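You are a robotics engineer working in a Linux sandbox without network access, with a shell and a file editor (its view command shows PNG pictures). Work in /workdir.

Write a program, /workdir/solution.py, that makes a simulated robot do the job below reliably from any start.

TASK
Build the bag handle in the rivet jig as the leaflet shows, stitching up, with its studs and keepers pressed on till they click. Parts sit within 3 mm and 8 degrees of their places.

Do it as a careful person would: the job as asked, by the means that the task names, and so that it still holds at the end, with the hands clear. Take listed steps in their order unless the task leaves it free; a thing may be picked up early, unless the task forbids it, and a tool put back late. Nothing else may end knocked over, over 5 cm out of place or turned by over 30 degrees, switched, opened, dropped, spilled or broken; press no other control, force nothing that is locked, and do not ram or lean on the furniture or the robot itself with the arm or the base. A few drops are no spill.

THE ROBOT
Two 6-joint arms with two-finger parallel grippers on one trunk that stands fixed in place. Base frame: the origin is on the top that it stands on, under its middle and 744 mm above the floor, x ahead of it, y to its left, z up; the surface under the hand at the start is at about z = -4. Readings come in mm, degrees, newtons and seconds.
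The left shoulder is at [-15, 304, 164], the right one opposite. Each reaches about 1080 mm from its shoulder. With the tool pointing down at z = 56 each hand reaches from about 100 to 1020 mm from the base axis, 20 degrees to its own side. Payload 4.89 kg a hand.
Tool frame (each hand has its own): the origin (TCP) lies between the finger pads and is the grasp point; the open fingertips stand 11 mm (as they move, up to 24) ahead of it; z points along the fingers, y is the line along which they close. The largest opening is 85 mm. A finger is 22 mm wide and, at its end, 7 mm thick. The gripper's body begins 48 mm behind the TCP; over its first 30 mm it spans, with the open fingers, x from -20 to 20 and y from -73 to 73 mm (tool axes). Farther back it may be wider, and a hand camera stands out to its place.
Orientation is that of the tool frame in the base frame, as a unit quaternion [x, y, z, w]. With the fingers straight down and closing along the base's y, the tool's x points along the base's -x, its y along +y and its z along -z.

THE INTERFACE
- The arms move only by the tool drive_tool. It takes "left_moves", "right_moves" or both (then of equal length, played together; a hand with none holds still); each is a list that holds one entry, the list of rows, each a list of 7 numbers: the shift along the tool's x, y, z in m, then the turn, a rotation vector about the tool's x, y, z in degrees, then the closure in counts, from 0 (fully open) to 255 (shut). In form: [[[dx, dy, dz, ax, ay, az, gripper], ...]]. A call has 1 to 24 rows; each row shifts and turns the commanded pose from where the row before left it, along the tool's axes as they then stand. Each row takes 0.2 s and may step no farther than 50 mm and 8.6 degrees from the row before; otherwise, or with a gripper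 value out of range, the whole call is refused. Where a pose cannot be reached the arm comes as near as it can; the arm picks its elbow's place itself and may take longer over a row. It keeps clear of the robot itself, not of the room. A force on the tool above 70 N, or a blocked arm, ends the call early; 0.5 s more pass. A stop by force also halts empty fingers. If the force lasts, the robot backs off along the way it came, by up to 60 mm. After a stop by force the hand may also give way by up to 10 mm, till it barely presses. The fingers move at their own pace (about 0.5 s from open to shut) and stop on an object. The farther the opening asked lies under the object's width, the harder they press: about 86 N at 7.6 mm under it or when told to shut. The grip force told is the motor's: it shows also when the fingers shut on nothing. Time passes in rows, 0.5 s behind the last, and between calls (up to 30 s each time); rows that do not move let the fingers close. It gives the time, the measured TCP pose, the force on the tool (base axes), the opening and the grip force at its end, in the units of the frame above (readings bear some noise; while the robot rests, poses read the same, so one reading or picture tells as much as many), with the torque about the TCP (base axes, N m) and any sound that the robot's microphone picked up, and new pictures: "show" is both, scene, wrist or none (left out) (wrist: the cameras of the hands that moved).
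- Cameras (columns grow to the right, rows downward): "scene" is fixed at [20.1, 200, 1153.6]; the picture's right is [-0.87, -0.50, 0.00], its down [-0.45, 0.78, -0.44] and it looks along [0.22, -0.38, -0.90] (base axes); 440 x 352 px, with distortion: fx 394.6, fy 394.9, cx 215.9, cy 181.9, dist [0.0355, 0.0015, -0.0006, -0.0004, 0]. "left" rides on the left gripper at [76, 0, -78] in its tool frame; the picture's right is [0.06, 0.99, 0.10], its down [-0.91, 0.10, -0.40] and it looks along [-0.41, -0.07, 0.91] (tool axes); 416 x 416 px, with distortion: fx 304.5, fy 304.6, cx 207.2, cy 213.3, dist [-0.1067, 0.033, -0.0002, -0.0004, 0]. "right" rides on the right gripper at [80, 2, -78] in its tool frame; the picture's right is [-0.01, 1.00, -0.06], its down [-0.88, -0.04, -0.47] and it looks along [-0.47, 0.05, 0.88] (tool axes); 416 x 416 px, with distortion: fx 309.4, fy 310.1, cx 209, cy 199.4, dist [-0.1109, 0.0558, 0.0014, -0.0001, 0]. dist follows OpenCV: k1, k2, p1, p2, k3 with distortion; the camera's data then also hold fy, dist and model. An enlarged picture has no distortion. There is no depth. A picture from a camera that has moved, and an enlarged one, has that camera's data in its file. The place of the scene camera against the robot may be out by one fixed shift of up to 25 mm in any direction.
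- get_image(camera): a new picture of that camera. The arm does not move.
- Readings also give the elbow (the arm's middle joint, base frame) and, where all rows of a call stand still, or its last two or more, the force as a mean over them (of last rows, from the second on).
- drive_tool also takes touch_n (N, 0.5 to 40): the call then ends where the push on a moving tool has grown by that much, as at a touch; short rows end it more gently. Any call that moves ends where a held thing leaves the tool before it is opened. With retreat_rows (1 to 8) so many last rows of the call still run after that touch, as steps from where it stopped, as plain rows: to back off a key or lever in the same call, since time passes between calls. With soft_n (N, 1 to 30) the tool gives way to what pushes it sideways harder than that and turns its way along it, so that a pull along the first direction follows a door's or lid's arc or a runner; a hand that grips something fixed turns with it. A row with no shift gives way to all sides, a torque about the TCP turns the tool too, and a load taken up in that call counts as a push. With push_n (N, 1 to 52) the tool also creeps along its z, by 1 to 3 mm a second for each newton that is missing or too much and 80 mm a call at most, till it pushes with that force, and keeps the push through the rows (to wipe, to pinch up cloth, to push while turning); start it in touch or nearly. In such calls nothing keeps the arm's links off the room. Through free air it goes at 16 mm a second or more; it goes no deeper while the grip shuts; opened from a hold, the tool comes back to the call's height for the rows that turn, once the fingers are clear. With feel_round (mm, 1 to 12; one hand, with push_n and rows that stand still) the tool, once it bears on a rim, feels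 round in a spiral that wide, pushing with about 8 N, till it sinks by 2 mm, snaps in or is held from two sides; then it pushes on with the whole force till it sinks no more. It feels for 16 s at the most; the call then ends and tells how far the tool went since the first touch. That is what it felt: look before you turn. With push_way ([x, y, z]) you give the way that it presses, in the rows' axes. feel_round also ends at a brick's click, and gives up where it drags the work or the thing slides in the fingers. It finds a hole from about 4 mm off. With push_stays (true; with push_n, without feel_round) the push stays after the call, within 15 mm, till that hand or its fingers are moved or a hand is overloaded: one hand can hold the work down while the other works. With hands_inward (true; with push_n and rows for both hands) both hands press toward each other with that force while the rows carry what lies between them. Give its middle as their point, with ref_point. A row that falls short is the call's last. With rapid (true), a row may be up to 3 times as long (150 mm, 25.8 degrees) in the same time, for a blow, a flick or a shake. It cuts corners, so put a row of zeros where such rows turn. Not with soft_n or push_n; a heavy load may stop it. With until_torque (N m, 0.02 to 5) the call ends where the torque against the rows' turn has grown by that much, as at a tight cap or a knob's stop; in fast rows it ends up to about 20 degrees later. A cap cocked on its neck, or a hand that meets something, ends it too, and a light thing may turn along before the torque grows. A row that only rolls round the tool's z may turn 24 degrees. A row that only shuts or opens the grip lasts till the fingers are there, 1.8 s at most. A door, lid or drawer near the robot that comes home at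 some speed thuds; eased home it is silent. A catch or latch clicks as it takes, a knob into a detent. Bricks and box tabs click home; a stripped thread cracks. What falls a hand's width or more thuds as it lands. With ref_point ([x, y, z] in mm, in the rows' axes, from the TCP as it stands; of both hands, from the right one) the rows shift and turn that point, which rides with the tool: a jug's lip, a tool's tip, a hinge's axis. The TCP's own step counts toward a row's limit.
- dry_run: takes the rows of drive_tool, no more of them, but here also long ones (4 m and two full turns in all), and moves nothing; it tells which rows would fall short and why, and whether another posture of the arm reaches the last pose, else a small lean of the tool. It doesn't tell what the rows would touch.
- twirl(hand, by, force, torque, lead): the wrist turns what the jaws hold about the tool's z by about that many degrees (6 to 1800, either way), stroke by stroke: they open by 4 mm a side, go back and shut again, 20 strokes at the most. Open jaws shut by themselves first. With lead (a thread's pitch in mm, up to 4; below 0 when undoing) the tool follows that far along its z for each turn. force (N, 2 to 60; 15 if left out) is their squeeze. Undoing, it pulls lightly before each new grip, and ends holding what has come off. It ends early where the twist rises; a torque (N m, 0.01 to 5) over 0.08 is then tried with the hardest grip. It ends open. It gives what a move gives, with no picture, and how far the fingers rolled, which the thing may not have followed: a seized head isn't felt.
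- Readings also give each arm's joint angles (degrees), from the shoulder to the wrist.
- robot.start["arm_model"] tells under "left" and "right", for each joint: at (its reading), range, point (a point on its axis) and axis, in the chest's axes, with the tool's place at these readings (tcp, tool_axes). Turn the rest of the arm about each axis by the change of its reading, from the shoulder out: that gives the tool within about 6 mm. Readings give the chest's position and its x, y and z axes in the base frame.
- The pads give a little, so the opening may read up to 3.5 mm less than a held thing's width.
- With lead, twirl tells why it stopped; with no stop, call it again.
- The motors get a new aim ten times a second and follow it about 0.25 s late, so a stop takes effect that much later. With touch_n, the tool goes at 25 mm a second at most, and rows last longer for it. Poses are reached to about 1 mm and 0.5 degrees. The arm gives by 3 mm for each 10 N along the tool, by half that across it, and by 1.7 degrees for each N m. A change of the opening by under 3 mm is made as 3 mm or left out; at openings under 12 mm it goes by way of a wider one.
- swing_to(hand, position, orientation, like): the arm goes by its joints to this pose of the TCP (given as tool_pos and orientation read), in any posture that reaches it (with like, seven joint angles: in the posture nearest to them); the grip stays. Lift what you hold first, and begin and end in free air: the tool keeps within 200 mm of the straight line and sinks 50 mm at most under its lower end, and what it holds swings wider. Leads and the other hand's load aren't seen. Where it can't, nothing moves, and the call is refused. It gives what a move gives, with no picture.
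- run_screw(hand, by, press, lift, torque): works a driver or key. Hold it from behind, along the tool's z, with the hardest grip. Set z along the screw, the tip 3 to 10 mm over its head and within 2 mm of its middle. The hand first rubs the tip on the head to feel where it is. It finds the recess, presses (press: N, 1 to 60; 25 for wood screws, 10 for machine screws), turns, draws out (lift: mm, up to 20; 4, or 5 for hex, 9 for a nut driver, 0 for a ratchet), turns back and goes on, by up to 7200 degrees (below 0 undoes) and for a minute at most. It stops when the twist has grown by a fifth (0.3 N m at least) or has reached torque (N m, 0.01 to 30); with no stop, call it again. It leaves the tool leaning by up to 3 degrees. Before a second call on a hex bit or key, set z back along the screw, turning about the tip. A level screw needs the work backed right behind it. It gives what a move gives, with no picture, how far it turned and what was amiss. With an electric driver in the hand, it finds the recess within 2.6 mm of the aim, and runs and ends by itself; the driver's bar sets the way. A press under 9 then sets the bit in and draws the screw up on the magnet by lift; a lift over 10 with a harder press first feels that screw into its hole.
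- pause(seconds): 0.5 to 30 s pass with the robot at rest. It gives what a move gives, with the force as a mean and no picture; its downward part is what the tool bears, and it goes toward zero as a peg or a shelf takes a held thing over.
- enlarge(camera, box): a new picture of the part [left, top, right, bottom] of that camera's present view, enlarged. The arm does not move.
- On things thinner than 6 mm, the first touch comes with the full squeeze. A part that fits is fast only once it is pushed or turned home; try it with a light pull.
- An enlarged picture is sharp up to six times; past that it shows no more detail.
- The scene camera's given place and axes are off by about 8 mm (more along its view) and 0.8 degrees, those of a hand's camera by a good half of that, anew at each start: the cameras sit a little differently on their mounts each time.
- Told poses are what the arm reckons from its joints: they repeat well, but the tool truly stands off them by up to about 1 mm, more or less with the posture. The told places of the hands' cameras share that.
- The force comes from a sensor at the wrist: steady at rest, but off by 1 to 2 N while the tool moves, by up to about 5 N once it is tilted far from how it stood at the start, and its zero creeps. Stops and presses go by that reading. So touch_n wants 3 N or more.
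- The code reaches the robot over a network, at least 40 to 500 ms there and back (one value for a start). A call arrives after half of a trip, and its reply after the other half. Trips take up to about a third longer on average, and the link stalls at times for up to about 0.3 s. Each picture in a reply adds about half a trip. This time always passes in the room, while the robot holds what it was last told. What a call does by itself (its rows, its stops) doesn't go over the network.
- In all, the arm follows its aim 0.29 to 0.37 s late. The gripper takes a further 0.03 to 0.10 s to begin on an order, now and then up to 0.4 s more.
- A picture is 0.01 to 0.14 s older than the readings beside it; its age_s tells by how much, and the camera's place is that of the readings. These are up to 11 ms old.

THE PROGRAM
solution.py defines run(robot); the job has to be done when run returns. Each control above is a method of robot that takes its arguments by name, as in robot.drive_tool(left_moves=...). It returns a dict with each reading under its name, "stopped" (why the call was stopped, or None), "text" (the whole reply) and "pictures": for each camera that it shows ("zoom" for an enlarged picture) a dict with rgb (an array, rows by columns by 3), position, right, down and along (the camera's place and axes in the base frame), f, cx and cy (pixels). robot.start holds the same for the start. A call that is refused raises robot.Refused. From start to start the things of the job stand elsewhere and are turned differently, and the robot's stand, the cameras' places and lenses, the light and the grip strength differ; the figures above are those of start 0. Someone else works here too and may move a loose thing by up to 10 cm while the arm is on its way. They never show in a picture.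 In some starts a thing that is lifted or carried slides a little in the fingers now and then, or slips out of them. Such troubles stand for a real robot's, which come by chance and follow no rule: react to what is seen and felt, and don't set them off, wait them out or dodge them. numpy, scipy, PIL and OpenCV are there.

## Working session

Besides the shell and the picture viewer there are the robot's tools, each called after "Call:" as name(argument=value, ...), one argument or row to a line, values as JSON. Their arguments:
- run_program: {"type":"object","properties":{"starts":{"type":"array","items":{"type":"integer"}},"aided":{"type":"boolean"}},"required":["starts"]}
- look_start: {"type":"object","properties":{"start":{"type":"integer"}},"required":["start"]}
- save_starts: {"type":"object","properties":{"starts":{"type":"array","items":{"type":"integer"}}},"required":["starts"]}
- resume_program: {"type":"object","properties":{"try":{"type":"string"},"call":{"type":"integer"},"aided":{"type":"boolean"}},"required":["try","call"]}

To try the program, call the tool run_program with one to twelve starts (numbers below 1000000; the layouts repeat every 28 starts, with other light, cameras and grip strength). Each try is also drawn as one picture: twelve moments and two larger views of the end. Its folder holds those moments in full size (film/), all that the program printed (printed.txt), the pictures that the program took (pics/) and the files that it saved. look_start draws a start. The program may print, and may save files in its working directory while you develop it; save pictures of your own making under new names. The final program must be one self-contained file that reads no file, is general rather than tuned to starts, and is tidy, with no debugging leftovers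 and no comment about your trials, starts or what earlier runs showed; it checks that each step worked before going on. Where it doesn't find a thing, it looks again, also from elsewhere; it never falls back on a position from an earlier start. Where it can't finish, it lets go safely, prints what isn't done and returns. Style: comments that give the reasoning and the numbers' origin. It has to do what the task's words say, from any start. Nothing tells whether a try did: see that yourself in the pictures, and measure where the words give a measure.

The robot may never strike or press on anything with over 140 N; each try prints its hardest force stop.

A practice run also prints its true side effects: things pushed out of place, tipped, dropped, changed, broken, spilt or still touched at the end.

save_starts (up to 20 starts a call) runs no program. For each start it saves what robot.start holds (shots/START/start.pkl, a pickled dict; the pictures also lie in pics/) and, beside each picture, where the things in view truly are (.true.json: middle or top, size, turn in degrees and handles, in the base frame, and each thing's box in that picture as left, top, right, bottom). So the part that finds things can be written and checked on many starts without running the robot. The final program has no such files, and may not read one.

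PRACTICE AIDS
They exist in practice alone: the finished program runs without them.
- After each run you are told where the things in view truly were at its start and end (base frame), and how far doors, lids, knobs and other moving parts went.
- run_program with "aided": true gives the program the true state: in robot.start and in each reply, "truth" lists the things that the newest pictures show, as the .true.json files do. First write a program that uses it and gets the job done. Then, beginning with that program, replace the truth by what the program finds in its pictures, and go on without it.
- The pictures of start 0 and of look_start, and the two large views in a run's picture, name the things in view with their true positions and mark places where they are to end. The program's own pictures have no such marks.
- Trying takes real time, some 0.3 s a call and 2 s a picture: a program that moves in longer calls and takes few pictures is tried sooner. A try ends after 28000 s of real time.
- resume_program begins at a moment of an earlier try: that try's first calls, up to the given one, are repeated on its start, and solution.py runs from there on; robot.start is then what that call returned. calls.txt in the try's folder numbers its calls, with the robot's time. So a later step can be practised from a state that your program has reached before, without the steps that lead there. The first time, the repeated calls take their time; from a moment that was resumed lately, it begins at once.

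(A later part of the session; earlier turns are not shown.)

Call:
run_program(
  starts=[0,2,7],
)

```text
start 0: the program crashed; ended at 5 s after 4 calls; force stops 0; side effects: none; picture: runs/010_start0/film.png
truly, at the start (base frame, mm): beige lining strip middle [420.0, 214.0, 17.0], turned 50.0 degrees; red core strip middle [346.0, 316.0, 17.0], turned -127.0 degrees; stitched black top strip middle [384.0, 266.0, 17.0], turned -137.0 degrees; brown ring tab middle [317.0, -383.0, 15.0], turned -98.0 degrees; brown ring tab middle [379.0, -392.0, 15.0], turned -98.0 degrees; brass rivet post middle [468.0, -329.0, 5.0], turned -49.0 degrees; brass rivet post middle [407.0, -88.0, 5.0], turned -83.0 degrees; brass keeper middle [390.0, -241.0, 2.0], turned -147.0 degrees; brass keeper middle [304.0, -513.0, 2.0], turned -131.0 degrees; silver dome stud middle [195.0, -86.0, 2.0], turned -107.0 degrees; silver dome stud middle [367.0, 110.0, 2.0], turned -179.0 degrees; silver dome stud middle [126.0, -282.0, 2.0], turned 79.0 degrees; silver dome stud middle [512.0, -419.0, 2.0], turned 68.0 degrees; silver dome stud middle [478.0, -237.0, 2.0], turned 97.0 degrees; leaflet middle [637.0, -40.0, 119.0], turned -89.0 degrees; tab rest middle [348.0, -385.0, 4.0], turned -98.0 degrees
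truly, at the end (base frame, mm): beige lining strip middle [420.0, 214.0, 17.0], turned 50.0 degrees; red core strip middle [346.0, 316.0, 17.0], turned -127.0 degrees; stitched black top strip middle [384.0, 266.0, 17.0], turned -137.0 degrees; brown ring tab middle [317.0, -383.0, 15.0], turned -98.0 degrees; brown ring tab middle [379.0, -392.0, 15.0], turned -98.0 degrees; brass rivet post middle [468.0, -329.0, 5.0], turned -49.0 degrees; brass rivet post middle [407.0, -88.0, 5.0], turned -83.0 degrees; brass rivet post middle [276.0, -321.0, 5.0], turned 56.0 degrees; brass keeper middle [390.0, -241.0, 2.0], turned -147.0 degrees; brass keeper middle [304.0, -513.0, 2.0], turned -131.0 degrees; silver dome stud middle [195.0, -86.0, 2.0], turned -107.0 degrees; silver dome stud middle [367.0, 110.0, 2.0], turned -179.0 degrees; silver dome stud middle [512.0, -419.0, 2.0], turned 68.0 degrees; silver dome stud middle [478.0, -237.0, 2.0], turned 97.0 degrees; leaflet middle [637.0, -40.0, 119.0], turned -89.0 degrees; tab rest middle [348.0, -385.0, 4.0], turned -98.0 degrees
Traceback (most recent call last):
  File "solution.py", line 831, in run
    W.read_leaflet(); rough = W.find_jig()
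    ~~~~~~~~~~~~~~^^
  File "solution.py", line 753, in read_leaflet
    guesses = corners(range(380, 660, 14), range(-330, 340, 15), range(-21, 22, 7),
TypeError: corners() takes 3 positional arguments but 4 were given

start 2: the program crashed; ended at 5 s after 4 calls; force stops 0; side effects: none; picture: runs/010_start2/film.png
truly, at the start (base frame, mm): stitched black top strip middle [464.0, 376.0, 20.0], turned -174.0 degrees; red core strip middle [467.0, 432.0, 20.0], turned 1.0 degrees; beige lining strip middle [462.0, 313.0, 20.0], turned 177.0 degrees; brown ring tab middle [249.0, -215.0, 19.0], turned -93.0 degrees; brown ring tab middle [314.0, -210.0, 19.0], turned -99.0 degrees; brass rivet post middle [159.0, -118.0, 10.0], turned -139.0 degrees; brass rivet post middle [516.0, -146.0, 10.0], turned 62.0 degrees; brass rivet post middle [240.0, -8.0, 10.0], turned -135.0 degrees; brass rivet post middle [216.0, 43.0, 10.0], turned -1.0 degrees; brass keeper middle [359.0, -263.0, 6.0], turned 83.0 degrees; silver dome stud middle [464.0, 117.0, 6.0], turned 97.0 degrees; silver dome stud middle [385.0, -37.0, 6.0], turned -23.0 degrees; silver dome stud middle [425.0, 51.0, 6.0], turned 13.0 degrees; silver dome stud middle [383.0, -228.0, 6.0], turned 171.0 degrees; leaflet middle [654.0, -23.0, 125.0], turned -95.0 degrees; leather rest middle [462.0, 375.0, 9.0], turned -94.0 degrees
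truly, at the end (base frame, mm): stitched black top strip middle [464.0, 376.0, 20.0], turned -174.0 degrees; red core strip middle [467.0, 432.0, 20.0], turned 1.0 degrees; beige lining strip middle [462.0, 313.0, 20.0], turned 177.0 degrees; brown ring tab middle [249.0, -215.0, 19.0], turned -93.0 degrees; brown ring tab middle [314.0, -210.0, 19.0], turned -99.0 degrees; brass rivet post middle [159.0, -118.0, 10.0], turned -139.0 degrees; brass rivet post middle [240.0, -8.0, 10.0], turned -135.0 degrees; brass rivet post middle [216.0, 43.0, 10.0], turned -1.0 degrees; brass keeper middle [359.0, -263.0, 6.0], turned 83.0 degrees; silver dome stud middle [464.0, 117.0, 6.0], turned 97.0 degrees; silver dome stud middle [385.0, -37.0, 6.0], turned -23.0 degrees; silver dome stud middle [425.0, 51.0, 6.0], turned 13.0 degrees; silver dome stud middle [383.0, -228.0, 6.0], turned 171.0 degrees; leaflet middle [654.0, -23.0, 125.0], turned -95.0 degrees; tab rest middle [283.0, -202.0, 8.0], turned -99.0 degrees; leather rest middle [462.0, 375.0, 9.0], turned -94.0 degrees
Traceback (most recent call last):
  File "solution.py", line 831, in run
    W.read_leaflet(); rough = W.find_jig()
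    ~~~~~~~~~~~~~~^^
  File "solution.py", line 753, in read_leaflet
    guesses = corners(range(380, 660, 14), range(-330, 340, 15), range(-21, 22, 7),
TypeError: corners() takes 3 positional arguments but 4 were given

start 7: the program crashed; ended at 7 s after 4 calls; force stops 0; side effects: none; picture: runs/010_start7/film.png
truly, at the start (base frame, mm): beige lining strip middle [264.0, 261.0, 11.0], turned 173.0 degrees; red core strip middle [274.0, 380.0, 11.0], turned -21.0 degrees; stitched black top strip middle [266.0, 316.0, 11.0], turned 176.0 degrees; brown ring tab middle [266.0, -263.0, 11.0], turned -103.0 degrees; brown ring tab middle [327.0, -277.0, 11.0], turned -103.0 degrees; brass rivet post middle [128.0, -111.0, 2.0], turned 14.0 degrees; brass rivet post middle [409.0, 81.0, 2.0], turned 103.0 degrees; brass rivet post middle [358.0, 29.0, 2.0], turned 106.0 degrees; brass rivet post middle [435.0, -150.0, 2.0], turned 120.0 degrees; brass rivet post middle [190.0, -22.0, 2.0], turned -101.0 degrees; brass keeper middle [151.0, -333.0, -2.0], turned 83.0 degrees; brass keeper middle [482.0, -343.0, -2.0], turned -137.0 degrees; silver dome stud middle [402.0, -314.0, -1.0], turned 22.0 degrees; silver dome stud middle [372.0, -64.0, -1.0], turned 70.0 degrees; silver dome stud middle [369.0, -153.0, -1.0], turned 157.0 degrees; silver dome stud middle [196.0, -102.0, -1.0], turned 105.0 degrees
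truly, at the end (base frame, mm): beige lining strip middle [264.0, 261.0, 11.0], turned 173.0 degrees; red core strip middle [274.0, 380.0, 11.0], turned -21.0 degrees; stitched black top strip middle [266.0, 316.0, 11.0], turned 176.0 degrees; brown ring tab middle [266.0, -263.0, 11.0], turned -103.0 degrees; brown ring tab middle [327.0, -277.0, 11.0], turned -103.0 degrees; brass rivet post middle [128.0, -111.0, 2.0], turned 14.0 degrees; brass rivet post middle [409.0, 81.0, 2.0], turned 103.0 degrees; brass rivet post middle [358.0, 29.0, 2.0], turned 106.0 degrees; brass rivet post middle [435.0, -150.0, 2.0], turned 120.0 degrees; brass rivet post middle [190.0, -22.0, 2.0], turned -101.0 degrees; brass keeper middle [151.0, -333.0, -2.0], turned 83.0 degrees; brass keeper middle [482.0, -343.0, -2.0], turned -137.0 degrees; silver dome stud middle [402.0, -314.0, -1.0], turned 22.0 degrees; silver dome stud middle [372.0, -64.0, -1.0], turned 70.0 degrees; silver dome stud middle [369.0, -153.0, -1.0], turned 157.0 degrees; silver dome stud middle [196.0, -102.0, -1.0], turned 105.0 degrees
Traceback (most recent call last):
  File "solution.py", line 831, in run
    W.read_leaflet(); rough = W.find_jig()
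    ~~~~~~~~~~~~~~^^
  File "solution.py", line 753, in read_leaflet
    guesses = corners(range(380, 660, 14), range(-330, 340, 15), range(-21, 22, 7),
TypeError: corners() takes 3 positional arguments but 4 were given
```

```bash
cd /workdir && ls && wc -l src/*.py dev/*.py && cat src/10_head.py src/15_debug.py src/20_kin.py src/30_pic.py
```

```text
__pycache__
dev
out
pics
runs
shots
solution.py
src
start0
   59 src/10_head.py
   17 src/15_debug.py
   85 src/20_kin.py
  113 src/30_pic.py
   86 src/40_leaflet.py
  116 src/42_jig.py
  211 src/50_hand.py
  140 src/60_cell.py
   28 dev/common.py
   14 dev/dims.py
   21 dev/dryan.py
   12 dev/leaf0.py
   16 dev/leaf1.py
   50 dev/lib0.py
   19 dev/main_cal.py
   16 dev/map.py
   17 dev/mont.py
    9 dev/stats.py
   11 dev/tile.py
 1040 total
import collections
import itertools

import cv2
import numpy as np
from scipy import ndimage, optimize
from scipy.spatial import ConvexHull
from scipy.spatial.distance import cdist
from scipy.spatial.transform import Rotation

UP = np.array([0.0, 0.0, 1.0])
Blob = collections.namedtuple("Blob", "middle length width yaw area whole")


class Failed(Exception):
    """A step that could not be done; the text says which."""


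def turn(axis, degrees):
    return Rotation.from_euler(axis, degrees, degrees=True).as_matrix()


def aim(yaw, tilt=0.0):
    """Tool orientation: fingers down, camera facing `yaw`, fingers swung forward by `tilt`."""
    return turn("z", yaw) @ turn("y", -tilt) @ np.diag([-1.0, 1.0, -1.0])


def heading(degrees):
    return np.array([np.cos(np.radians(degrees)), np.sin(np.radians(degrees)), 0.0])


def bearing(vector):
    return np.degrees(np.arctan2(vector[1], vector[0]))


def wrap(degrees, period=360.0):
    return (degrees + period / 2) % period - period / 2


def at_height(point, z):
    return np.array([point[0], point[1], z], float)


def apart(a, b):
    """Distance seen from above."""
    return float(np.hypot(a[0] - b[0], a[1] - b[1]))


def angle_between(a, b):
    return np.degrees(Rotation.from_matrix(a.T @ b).magnitude())


def descend(cost, start, steps):
    """Downhill simplex from `start`, its first strides being `steps`."""
    simplex = np.vstack([start, start + np.diag(steps)])
    return optimize.minimize(cost, start, method="Nelder-Mead", options=dict(
        initial_simplex=simplex, xatol=0.01 * min(np.abs(steps)), fatol=np.inf, maxfev=500))


import pickle, time
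np.set_printoptions(precision=2, suppress=True, linewidth=200)
LOG = []
RINGS = []
QUIET = False
def note(*a):
    if not QUIET: print(*[round(float(x), 2) if isinstance(x, (float, np.floating)) else x for x in a])


def keep(tag, picture, **more):
    right, down, along = picture.told_axes.T
    data = dict(rgb=picture.rgb, position=picture.told_place, right=right, down=down, along=along, f=picture.focal[0], fy=picture.focal[1], cx=picture.middle[0] + .5, cy=picture.middle[1] + .5, dist=picture.dist)
    hand = picture.hand
    LOG.append(dict(tag=tag, hand=hand.name, data=data, p=picture.tool_p, R=picture.tool_R, opening=picture.opening, error=hand.camera_error.copy(), jig=None if hand.jig is None else hand.jig.numbers, other=(hand.other.p, hand.other.R), t=hand.reply["t"], **more))
    return picture


# ---------------------------------------------------------------------------------------------
# Kinematics and clearance
# ---------------------------------------------------------------------------------------------
# Link lengths as robot.start["arm_model"] gives them. The right arm mirrors the left one in y.
ARM_FOOT = np.array([60.0, 420.0, 0.0])
SHOULDER_Z, UPPER_ARM, FOREARM = 164.0, 425.0, 392.0
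SHOULDER_SIDE, FOREARM_SIDE, WRIST_SIDE = 138.0, 7.0, 134.0
WRIST_LINK, TOOL_LENGTH = 100.0, 242.0


def rod(a, b, radius, count):
    """A rod as a row of balls, each (x, y, z, radius)."""
    share = np.linspace(0, 1, count)[:, None]
    return np.c_[np.asarray(a) * (1 - share) + np.asarray(b) * share, np.full(count, radius)]


def gap(balls, others):
    return (cdist(balls[:, :3], others[:, :3]) - balls[:, 3:] - others[:, 3]).min()


# The camera mast between the arms: foot, bracket and pole, measured in hand-camera pictures.
MAST = np.vstack([rod((0, 0, 20), (0, 0, 50), 45, 2), rod((40, 0, 100), (-80, 0, 100), 25, 5),
                  rod((-10, 0, 100), (-150, 0, 850), 22, 25)])


class Posture:
    """An arm's elbow-up posture, from its wrist centre and its three wrist angles.

    Paths are straight lines in these six numbers, so they never wind a joint past its end.
    """

    def __init__(self, sign, numbers):
        self.sign, self.numbers = sign, np.asarray(numbers, float)
        self.mirror = np.array([1.0, sign, 1.0])
        wrist = self.numbers[:3] * self.mirror
        pitch, bend, roll = np.radians(self.numbers[3:])
        out, side = self.plane(wrist)
        link = out * np.cos(pitch) + UP * np.sin(pitch)
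        z = (out * np.sin(pitch) - UP * np.cos(pitch)) * np.sin(bend) + side * np.cos(bend)
        x = np.cross(z, link) * np.sin(roll) - link * np.cos(roll)
        x, z = x * self.mirror, z * self.mirror
        self.R = np.c_[x, np.cross(z, x), z]
        self.p = self.numbers[:3] + TOOL_LENGTH * z

        hub = ARM_FOOT + SHOULDER_Z * UP
        reach = wrist - WRIST_LINK * link - hub
        span = np.hypot(reach @ out, reach[2])
        # 8 mm short of the stretched arm, and 8 degrees inside the wrist's ranges.
        self.valid = (150 < span < UPPER_ARM + FOREARM - 8 and reach @ out > 20
                      and apart(wrist, ARM_FOOT) > WRIST_SIDE + 25
                      and abs(self.numbers[5]) < 167 and 25 < self.numbers[4] < 155)
        lean = np.arctan2(reach @ out, reach[2]) - np.arccos(
            min((UPPER_ARM ** 2 + span ** 2 - FOREARM ** 2) / (2 * UPPER_ARM * span), 1.0))
        elbow = hub + UPPER_ARM * (out * np.sin(lean) + UP * np.cos(lean))
        knuckle = wrist - WRIST_LINK * link
        cuff = knuckle - (WRIST_SIDE - FOREARM_SIDE) * side
        flip = np.r_[self.mirror, 1.0]
        self.inner = flip * np.vstack([
            rod(ARM_FOOT, ARM_FOOT + 20 * UP, 75, 2), rod(hub - 100 * UP, hub + 20 * UP, 60, 5),
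            rod(hub + 38 * side, hub + 158 * side, 60, 5),
            rod(hub + SHOULDER_SIDE * side, elbow + SHOULDER_SIDE * side, 50, 14)])
        self.middle = flip * np.vstack([rod(elbow + 27 * side, elbow + 147 * side, 55, 4),
                                        rod(elbow + FOREARM_SIDE * side, cuff, 38, 12)])
        self.outer = flip * np.vstack([rod(cuff - 20 * side, knuckle, 40, 5),
                                       rod(knuckle - 10 * link, wrist + 10 * link, 40, 4)])

    @staticmethod
    def plane(wrist):
        """Level unit vectors along and across the plane in which the (left) arm folds."""
        distance = max(apart(wrist, ARM_FOOT), WRIST_SIDE)
        way = bearing(wrist - ARM_FOOT) + np.degrees(np.arcsin(WRIST_SIDE / distance))
        return heading(way), heading(way - 90)

    @classmethod
    def of(cls, sign, p, R):
        mirror = np.array([1.0, sign, 1.0])
        wrist = p - TOOL_LENGTH * R[:, 2]
        x, z = R[:, 0] * mirror, R[:, 2] * mirror
        out, side = cls.plane(wrist * mirror)
        pitch = np.arctan2(z @ out, -z[2])
        link = out * np.cos(pitch) + UP * np.sin(pitch)
        roll = np.arctan2(x @ np.cross(z, link), -x @ link)
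        return cls(sign, np.r_[wrist, np.degrees([pitch, np.arccos(z @ side), roll])])


# ---------------------------------------------------------------------------------------------
# Pictures
# ---------------------------------------------------------------------------------------------
def fingertip(opening):
    """How far the fingertips stand ahead of the TCP: they swing on 57 mm links, 11 to 24 mm."""
    return 23.9 - 57.0 + np.sqrt(57.0 ** 2 - (opening / 2 - 6.3) ** 2)


def corners(xs, ys, zs):
    return np.array(list(itertools.product(xs, ys, zs)), float)


class Picture:
    """A hand camera's picture. Its pose follows the hand's present camera calibration."""

    def __init__(self, hand, data):
        self.hand, self.rgb = hand, data["rgb"]
        self.told_place = np.array(data["position"], float)
        self.told_axes = np.c_[data["right"], data["down"], data["along"]]
        self.focal = np.array([data["f"], data.get("fy", data["f"])])
        self.middle = np.array([data["cx"], data["cy"]]) - 0.5  # told from the picture's corner
        self.dist = np.array(data.get("dist", np.zeros(5)), float)
        self.tool_p, self.tool_R, self.opening = hand.p, hand.R, hand.opening

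    def pose(self, error=None):
        """The camera's place and axes, given its mounting error (shift in mm, turn in degrees)."""
        error = self.hand.camera_error if error is None else error
        return (self.told_place + self.told_axes @ error[:3],
                self.told_axes @ cv2.Rodrigues(np.radians(error[3:]))[0])

    def project(self, points, error=None):
        place, axes = self.pose(error)
        seen = (np.asarray(points) - place) @ axes
        flat = seen[..., :2] / np.maximum(seen[..., 2:], 1.0)
        x, y = flat[..., 0], flat[..., 1]
        k1, k2, p1, p2, _ = self.dist
        r2 = np.minimum(x * x + y * y, 2.0)  # the lens model only holds inside the picture
        radial = 1 + k1 * r2 + k2 * r2 * r2
        bent = np.stack([x * radial + 2 * p1 * x * y + p2 * (r2 + 2 * x * x),
                         y * radial + 2 * p2 * x * y + p1 * (r2 + 2 * y * y)], -1)
        return bent * self.focal + self.middle

    def rays(self, pixels):
        bent = (np.reshape(pixels, (-1, 1, 2)) - self.middle) / self.focal
        flat = cv2.undistortPoints(bent, np.eye(3), self.dist)[:, 0]
        return np.c_[flat, np.ones(len(flat))] @ self.pose()[1].T

    def on_level(self, pixels, z):
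        """Where the pixels' rays meet the level z."""
        place, rays = self.pose()[0], self.rays(pixels)
        return place + rays * (z - place[2]) / np.minimum(rays[:, 2:], -0.05)

    def sample(self, image, pixels):
        pixels = np.asarray(pixels, np.float32)
        return cv2.remap(image, pixels[..., 0], pixels[..., 1], cv2.INTER_LINEAR,
                         borderMode=cv2.BORDER_REPLICATE)

    def shows(self, points, rim=3):
        pixels = self.project(points)
        return ((pixels > rim) & (pixels < np.array(self.rgb.shape[1::-1]) - 1 - rim)).all(-1)

    def cover(self, bodies):
        """Mask of the pixels that convex bodies, each given by its corners, take up."""
        mask = np.zeros(self.rgb.shape[:2], np.uint8)
        for body in bodies:
            outline = cv2.convexHull(np.int32(np.round(self.project(body).clip(-9e3, 9e3) * 16)))
            cv2.fillConvexPoly(mask, outline, 1, shift=4)
        return mask > 0

    def fingers(self, spare=3.0):
        """Mask of the hand's own fingers and body, `spare` mm larger all round."""
        inner, tip = self.opening / 2 - spare, fingertip(self.opening)
        bodies = [corners((-30, 24 + spare), (-75, 75), (-60, spare - 48))]
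        for side in (-1, 1):
            pad = corners((-11 - spare, 11 + spare), (inner, inner + 8 + 2 * spare), [tip + spare])
            root = corners((-11 - spare, 11 + spare), (inner, inner + 17 + 2 * spare), [tip - 38])
            links = np.vstack([corners((-20, 20 + spare), (inner + 2, inner + 34), [tip - 38]),
                               corners((-20, 20 + spare), (6, 76), [-58])])
            bodies += [np.vstack([pad, root]) * (1, side, 1), links * (1, side, 1)]
        return self.cover([body @ self.tool_R.T + self.tool_p for body in bodies])


def colours(rgb, blur=0.8):
    """Log brightness, warmth (red over blue) and redness (red over green) of each pixel.

    Shade, grain and colour casts only add constants here, so the wood looks plain in the ratios.
    """
    red, green, blue = np.moveaxis(np.log(cv2.GaussianBlur(np.float32(rgb), (0, 0), blur) + 4), 2, 0)
    return np.dstack([(red + green + blue) / 3, red - blue, red - green])


class TopView:
    """A picture laid out on a level, rows along the bearing `yaw` and columns to its left."""

    def __init__(self, picture, middle, half, grain, yaw=0.0):
        self.picture, self.grain = picture, grain
        self.axes = np.array([heading(yaw), heading(yaw + 90)])
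        reach = np.round(np.broadcast_to(half, 2) / grain).astype(int)
        self.origin = np.asarray(middle, float) - reach * grain @ self.axes
        self.points = self.place(np.moveaxis(np.indices(2 * reach + 1), 0, 2))
        self.pixels = picture.project(self.points)
        # Blur first where a cell spans several pixels, or the grain of the picture would stay.
        spacing = np.linalg.norm(self.pixels[tuple(reach)] - self.pixels[tuple(reach + 1)]) / 1.4
        self.colours = self.lay(colours(picture.rgb, float(np.clip(spacing / 2, 0.6, 3))))
        self.seen = picture.shows(self.points) & (self.lay(np.float32(picture.fingers())) == 0)

    def place(self, cell):
        return self.origin + np.asarray(cell) * self.grain @ self.axes

    def lay(self, image):
        return self.picture.sample(image, self.pixels)
```

```bash
cd /workdir && cat src/40_leaflet.py src/42_jig.py
```

```text
# ---------------------------------------------------------------------------------------------
# The leaflet
# ---------------------------------------------------------------------------------------------
# Places on the sheet are in sheet widths, to the right of and up from the middle of its lower
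# edge. Its nine drawings of the jig, each 0.25 long: middle, fall to the right, darkness.
DRAWINGS = [((-0.319, 0.544), 0.076, 1.0), ((0, 0.521), 0.08, 0.5), ((0.319, 0.511), 0.076, 0.5),
            ((-0.319, 0.295), 0.074, 0.5), ((0, 0.298), 0.076, 0.5), ((0.319, 0.305), 0.076, 0.5),
            ((-0.319, 0.096), 0.076, 0.5), ((0, 0.118), 0.076, 1.0), ((0.319, 0.108), 0.0, 1.0)]
# The long strip that hovers over the jig in step 3 and in step 5, from end to end.
STRIP_IN_STEP = {3: ((0.235, 0.585), (0.405, 0.533)), 5: ((-0.085, 0.373), (0.085, 0.322))}
SHEET_HEIGHT, STAND_DEPTH = 0.73, 0.46
SHEET_LEAN = 60.0  # degrees from the table


def on_sheet(sheet, table, places):
    """Base-frame points of places on a sheet (x, y of its foot, bearing of its back, width)."""
    x, y, yaw, width = (np.asarray(sheet, float)[..., i, None] for i in range(4))
    right, up = np.transpose(places)
    back = up * np.cos(np.radians(SHEET_LEAN))
    cos, sin = np.cos(np.radians(yaw)), np.sin(np.radians(yaw))
    return np.stack([x + width * (back * cos + right * sin), y + width * (back * sin - right * cos),
                     table + width * up * np.sin(np.radians(SHEET_LEAN))], -1)


def darkness(picture, reach):
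    """0 on the brightest surface within `reach` pixels, 1 where the picture is black."""
    grey = cv2.GaussianBlur(picture.rgb.astype(np.float32).mean(2), (0, 0), 0.8)
    return 1 - grey / (ndimage.grey_closing(grey, size=reach) + 1)


def match_sheet(picture, table, guesses):
    """The sheet, near the best of the guesses, whose drawings fit the picture, and how well."""
    places, expected = [], []
    for middle, fall, dark in DRAWINGS:
        left, right = np.add(middle, (-0.125, fall / 2)), np.add(middle, (0.125, -fall / 2))
        for point in np.linspace(left, right, 4):
            places += [point, point - (0.01, 0.04)]
            expected += [dark, 0]
        places += [left - (0.035, 0), right + (0.035, 0)]
        expected += [0, 0]
    expected = np.array(expected)
    span = np.ptp(picture.project(on_sheet(np.mean(guesses, 0), table, places))[:, 0])
    ink = cv2.GaussianBlur(darkness(picture, int(span / 9)), (0, 0), span / 90)
    hidden = np.float32(picture.fingers())

    def correlation(sheets):
        points = on_sheet(np.atleast_2d(sheets), table, places)
        pixels = picture.project(points)
        seen = picture.shows(points) & (picture.sample(hidden, pixels) == 0)
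        count = seen.sum(1, keepdims=True) + 1e-6
        a, b = ((v - (v * seen).sum(1, keepdims=True) / count) * seen
                for v in (picture.sample(ink, pixels), expected))
        return ((a * b).sum(1) / np.sqrt((a * a).sum(1) * (b * b).sum(1) + 0.5)
                * np.minimum(1, count[:, 0] / (0.6 * len(places))))

    starts = guesses[np.argsort(-correlation(guesses))[:4]]
    fits = [descend(lambda s: -correlation(s)[0], start, (6, 6, 2, 10)) for start in starts]
    best = min(fits, key=lambda fit: fit.fun)
    return best.x, -best.fun


def read_order(picture, sheet, table):
    """The long strips from the bottom up, or None if steps 3 and 5 do not tell them apart."""
    span = np.ptp(picture.project(on_sheet(sheet, table, [(-0.5, 0.3), (0.5, 0.3)]))[:, 0])
    ink, hidden = darkness(picture, int(span / 9)), np.float32(picture.fingers())
    shade = {}
    for step, ends in STRIP_IN_STEP.items():
        # The drawn strip is thin: try lines a little above and below and keep the darkest.
        lines = np.array([on_sheet(sheet, table, np.linspace(*ends, 15) + (0, rise))
                          for rise in np.linspace(-0.012, 0.012, 13)])
        pixels = picture.project(lines)
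        if not picture.shows(lines).all() or picture.sample(hidden, pixels).any():
            return None
        shade[step] = np.median(picture.sample(ink, pixels), axis=1).max()
    note("shade", shade)
    if abs(shade[3] - shade[5]) < 0.15:  # printed black reads about 0.75, beige about 0.35
        return None
    return ("black", "beige") if shade[3] > shade[5] else ("beige", "black")


def leaflet_corners(sheet, table):
    """The corners of the wedge that the sheet and its stand fill."""
    face = on_sheet(sheet, table, list(itertools.product((-0.5, 0.5), (0, SHEET_HEIGHT))))
    return np.vstack([face, face[::2] + heading(sheet[2]) * sheet[3] * STAND_DEPTH])


# ---------------------------------------------------------------------------------------------
# The jig, and calibrating a hand camera on it
# ---------------------------------------------------------------------------------------------
# Sizes of the kit, measured in calibrated close-ups. The whole kit comes a few percent larger or
# smaller; that one factor ("scale") is read off the spacing of the pockets.
PLATE = (396.0, 81.0)
PLATE_TOP, BAR_TOP = 6.0, 20.0  # above the table
POCKETS = np.array([-120.0, -55.0, 0.0, 55.0, 120.0])  # along the bar, from right to left
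POCKET_RADIUS, POCKET_DEPTH = 7.0, 3.0


class Jig:
    """The jig as one hand sees it: middle pocket (on top of the bar), bearing of the bar, scale."""

    def __init__(self, numbers):
        self.numbers = np.array(numbers, float)
        self.middle, self.yaw, self.scale = self.numbers[:3], numbers[3], numbers[4]
        self.table = self.middle[2] - BAR_TOP * self.scale

    def at(self, along, across=0.0, up=0.0):
        return self.middle + self.scale * (
            np.multiply.outer(along, heading(self.yaw)) + across * heading(self.yaw + 90) + up * UP)


def rectangles(view, mask, least_area):
    """For each blob of the mask: middle, length, width, bearing, area, and if it is seen whole."""
    labels, _ = ndimage.label(mask)
    unseen = ndimage.binary_dilation(~view.seen, iterations=2, border_value=1)
    found = []
    for number, window in enumerate(ndimage.find_objects(labels), 1):
        cells = np.argwhere(labels[window] == number) + [w.start for w in window]
        if len(cells) * view.grain ** 2 >= least_area:
            middle, sides, angle = cv2.minAreaRect(np.int32(cells))
            yaw = bearing(view.axes[0]) + angle + (90 if sides[1] > sides[0] else 0)
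            found.append(Blob(view.place(middle), (max(sides) + 1) * view.grain,
                              (min(sides) + 1) * view.grain, yaw, len(cells) * view.grain ** 2,
                              not unseen[tuple(cells.T)].any()))
    return found


def find_plate(view):
    """The blob of the jig's blue plate, whole or in part, or None."""
    warmth = view.colours[..., 1]
    blue, wood = np.percentile(warmth[view.seen], (1, 60))
    # Grey things (bar, floor, walls) lie about half way from wood to blue.
    mask = (warmth < wood - max(0.68 * (wood - blue), 0.4)) & view.seen
    mask = ndimage.binary_closing(mask, iterations=3) | mask
    blobs = [blob for blob in rectangles(view, mask, 4000) if 0.8 < blob.width / PLATE[1] < 1.25]
    return max(blobs, key=lambda blob: blob.area, default=None)


def find_ring(picture, middle, radius, reach, signed=True):
    """The middle of a round rim within `reach` of where it is expected, or None.

    A pocket is shaded inside all round (`signed`); a hole may show anything that lies under it.
    """
    grain = radius / 30
    view = TopView(picture, middle, reach + 1.4 * radius, grain)
    layers = cv2.GaussianBlur(view.colours, (0, 0), 1.2)[..., :1 if signed else 3]
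    angles = np.linspace(0, 2 * np.pi, 48, endpoint=False)
    spokes = np.c_[np.cos(angles), np.sin(angles)]

    def steps(centres, radii):
        """Outward change of colour along each spoke, between the given radii."""
        cells = centres[:, None, None] + spokes[:, None] * radii[:, None]
        flat = cells.reshape(len(centres), -1, 2)[..., ::-1]
        change = np.diff(picture.sample(layers, flat).reshape(*cells.shape[:3], -1), axis=2)
        seen = picture.sample(np.float32(view.seen), flat).reshape(cells.shape[:3]).min(2) > 0.99
        return (change[..., 0] if signed else np.linalg.norm(change, axis=3)) * seen[..., None]

    offsets = np.arange(-reach, reach, 2.5 * grain) / grain
    centres = np.array(list(itertools.product(offsets, offsets))) + len(layers) // 2
    coarse = steps(centres, np.array([25.0, 28.5, 32.0, 35.5])).max(2)
    centre, size = centres[np.sqrt(coarse.clip(0, 0.3)).mean(1).argmax()], 30.0
    for band in (6, 3):
        radii = size + np.arange(-band, band + 0.1, 0.25)
        edge = ndimage.gaussian_filter1d(steps(centre[None], radii)[0], 2, axis=1)
        found = radii[edge.argmax(1)] + 0.125
        usable = edge.max(1) > 0
        if usable.sum() < 30:
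            return None
        fit = optimize.least_squares(lambda c: (spokes @ c[:2] + c[2] - found)[usable],
                                     (0, 0, size), loss="cauchy", f_scale=0.5)
        centre, size = centre + fit.x[:2], fit.x[2]
    if (np.abs(fit.fun) < 1.2).sum() < 30 or not 25 < size < 35:
        return None
    RINGS.append(size * grain)
    return view.place(centre)


def find_pockets(picture, jig, reach):
    """Sightings (picture, pocket, pixel) of the pockets that the picture shows."""
    rims = [(index, find_ring(picture, middle, POCKET_RADIUS * jig.scale, reach))
            for index, middle in enumerate(jig.at(POCKETS)) if picture.shows(middle, 10)]
    return [(picture, index, picture.project(rim)) for index, rim in rims if rim is not None]


def adjust(sightings, rough):
    """The camera's mounting error and the jig that explain the sightings, and their misses (mm)."""
    # What is known beforehand: the mount to 5 mm and 0.5 degrees, the jig to about 10 mm.
    prior = np.r_[np.zeros(6), rough.numbers]
    doubt = np.array([5, 5, 5, 0.5, 0.5, 0.5, 15, 15, 6, 3, 0.04])

    def misses(x):
        pockets = Jig(x[6:]).at(POCKETS)
        return np.array([(picture.project(pockets[index], x[:6]) - pixel) / picture.focal
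                         * np.linalg.norm(pockets[index] - picture.told_place)
                         for picture, index, pixel in sightings])

    def weighed(x):
        return np.r_[misses(x).ravel() / 0.2, (x - prior) / doubt]  # a sighting is good to 0.2 mm

    x = optimize.least_squares(weighed, prior, x_scale=doubt, loss="soft_l1").x
    return x[:6], Jig(x[6:]), np.linalg.norm(misses(x), axis=1)
```

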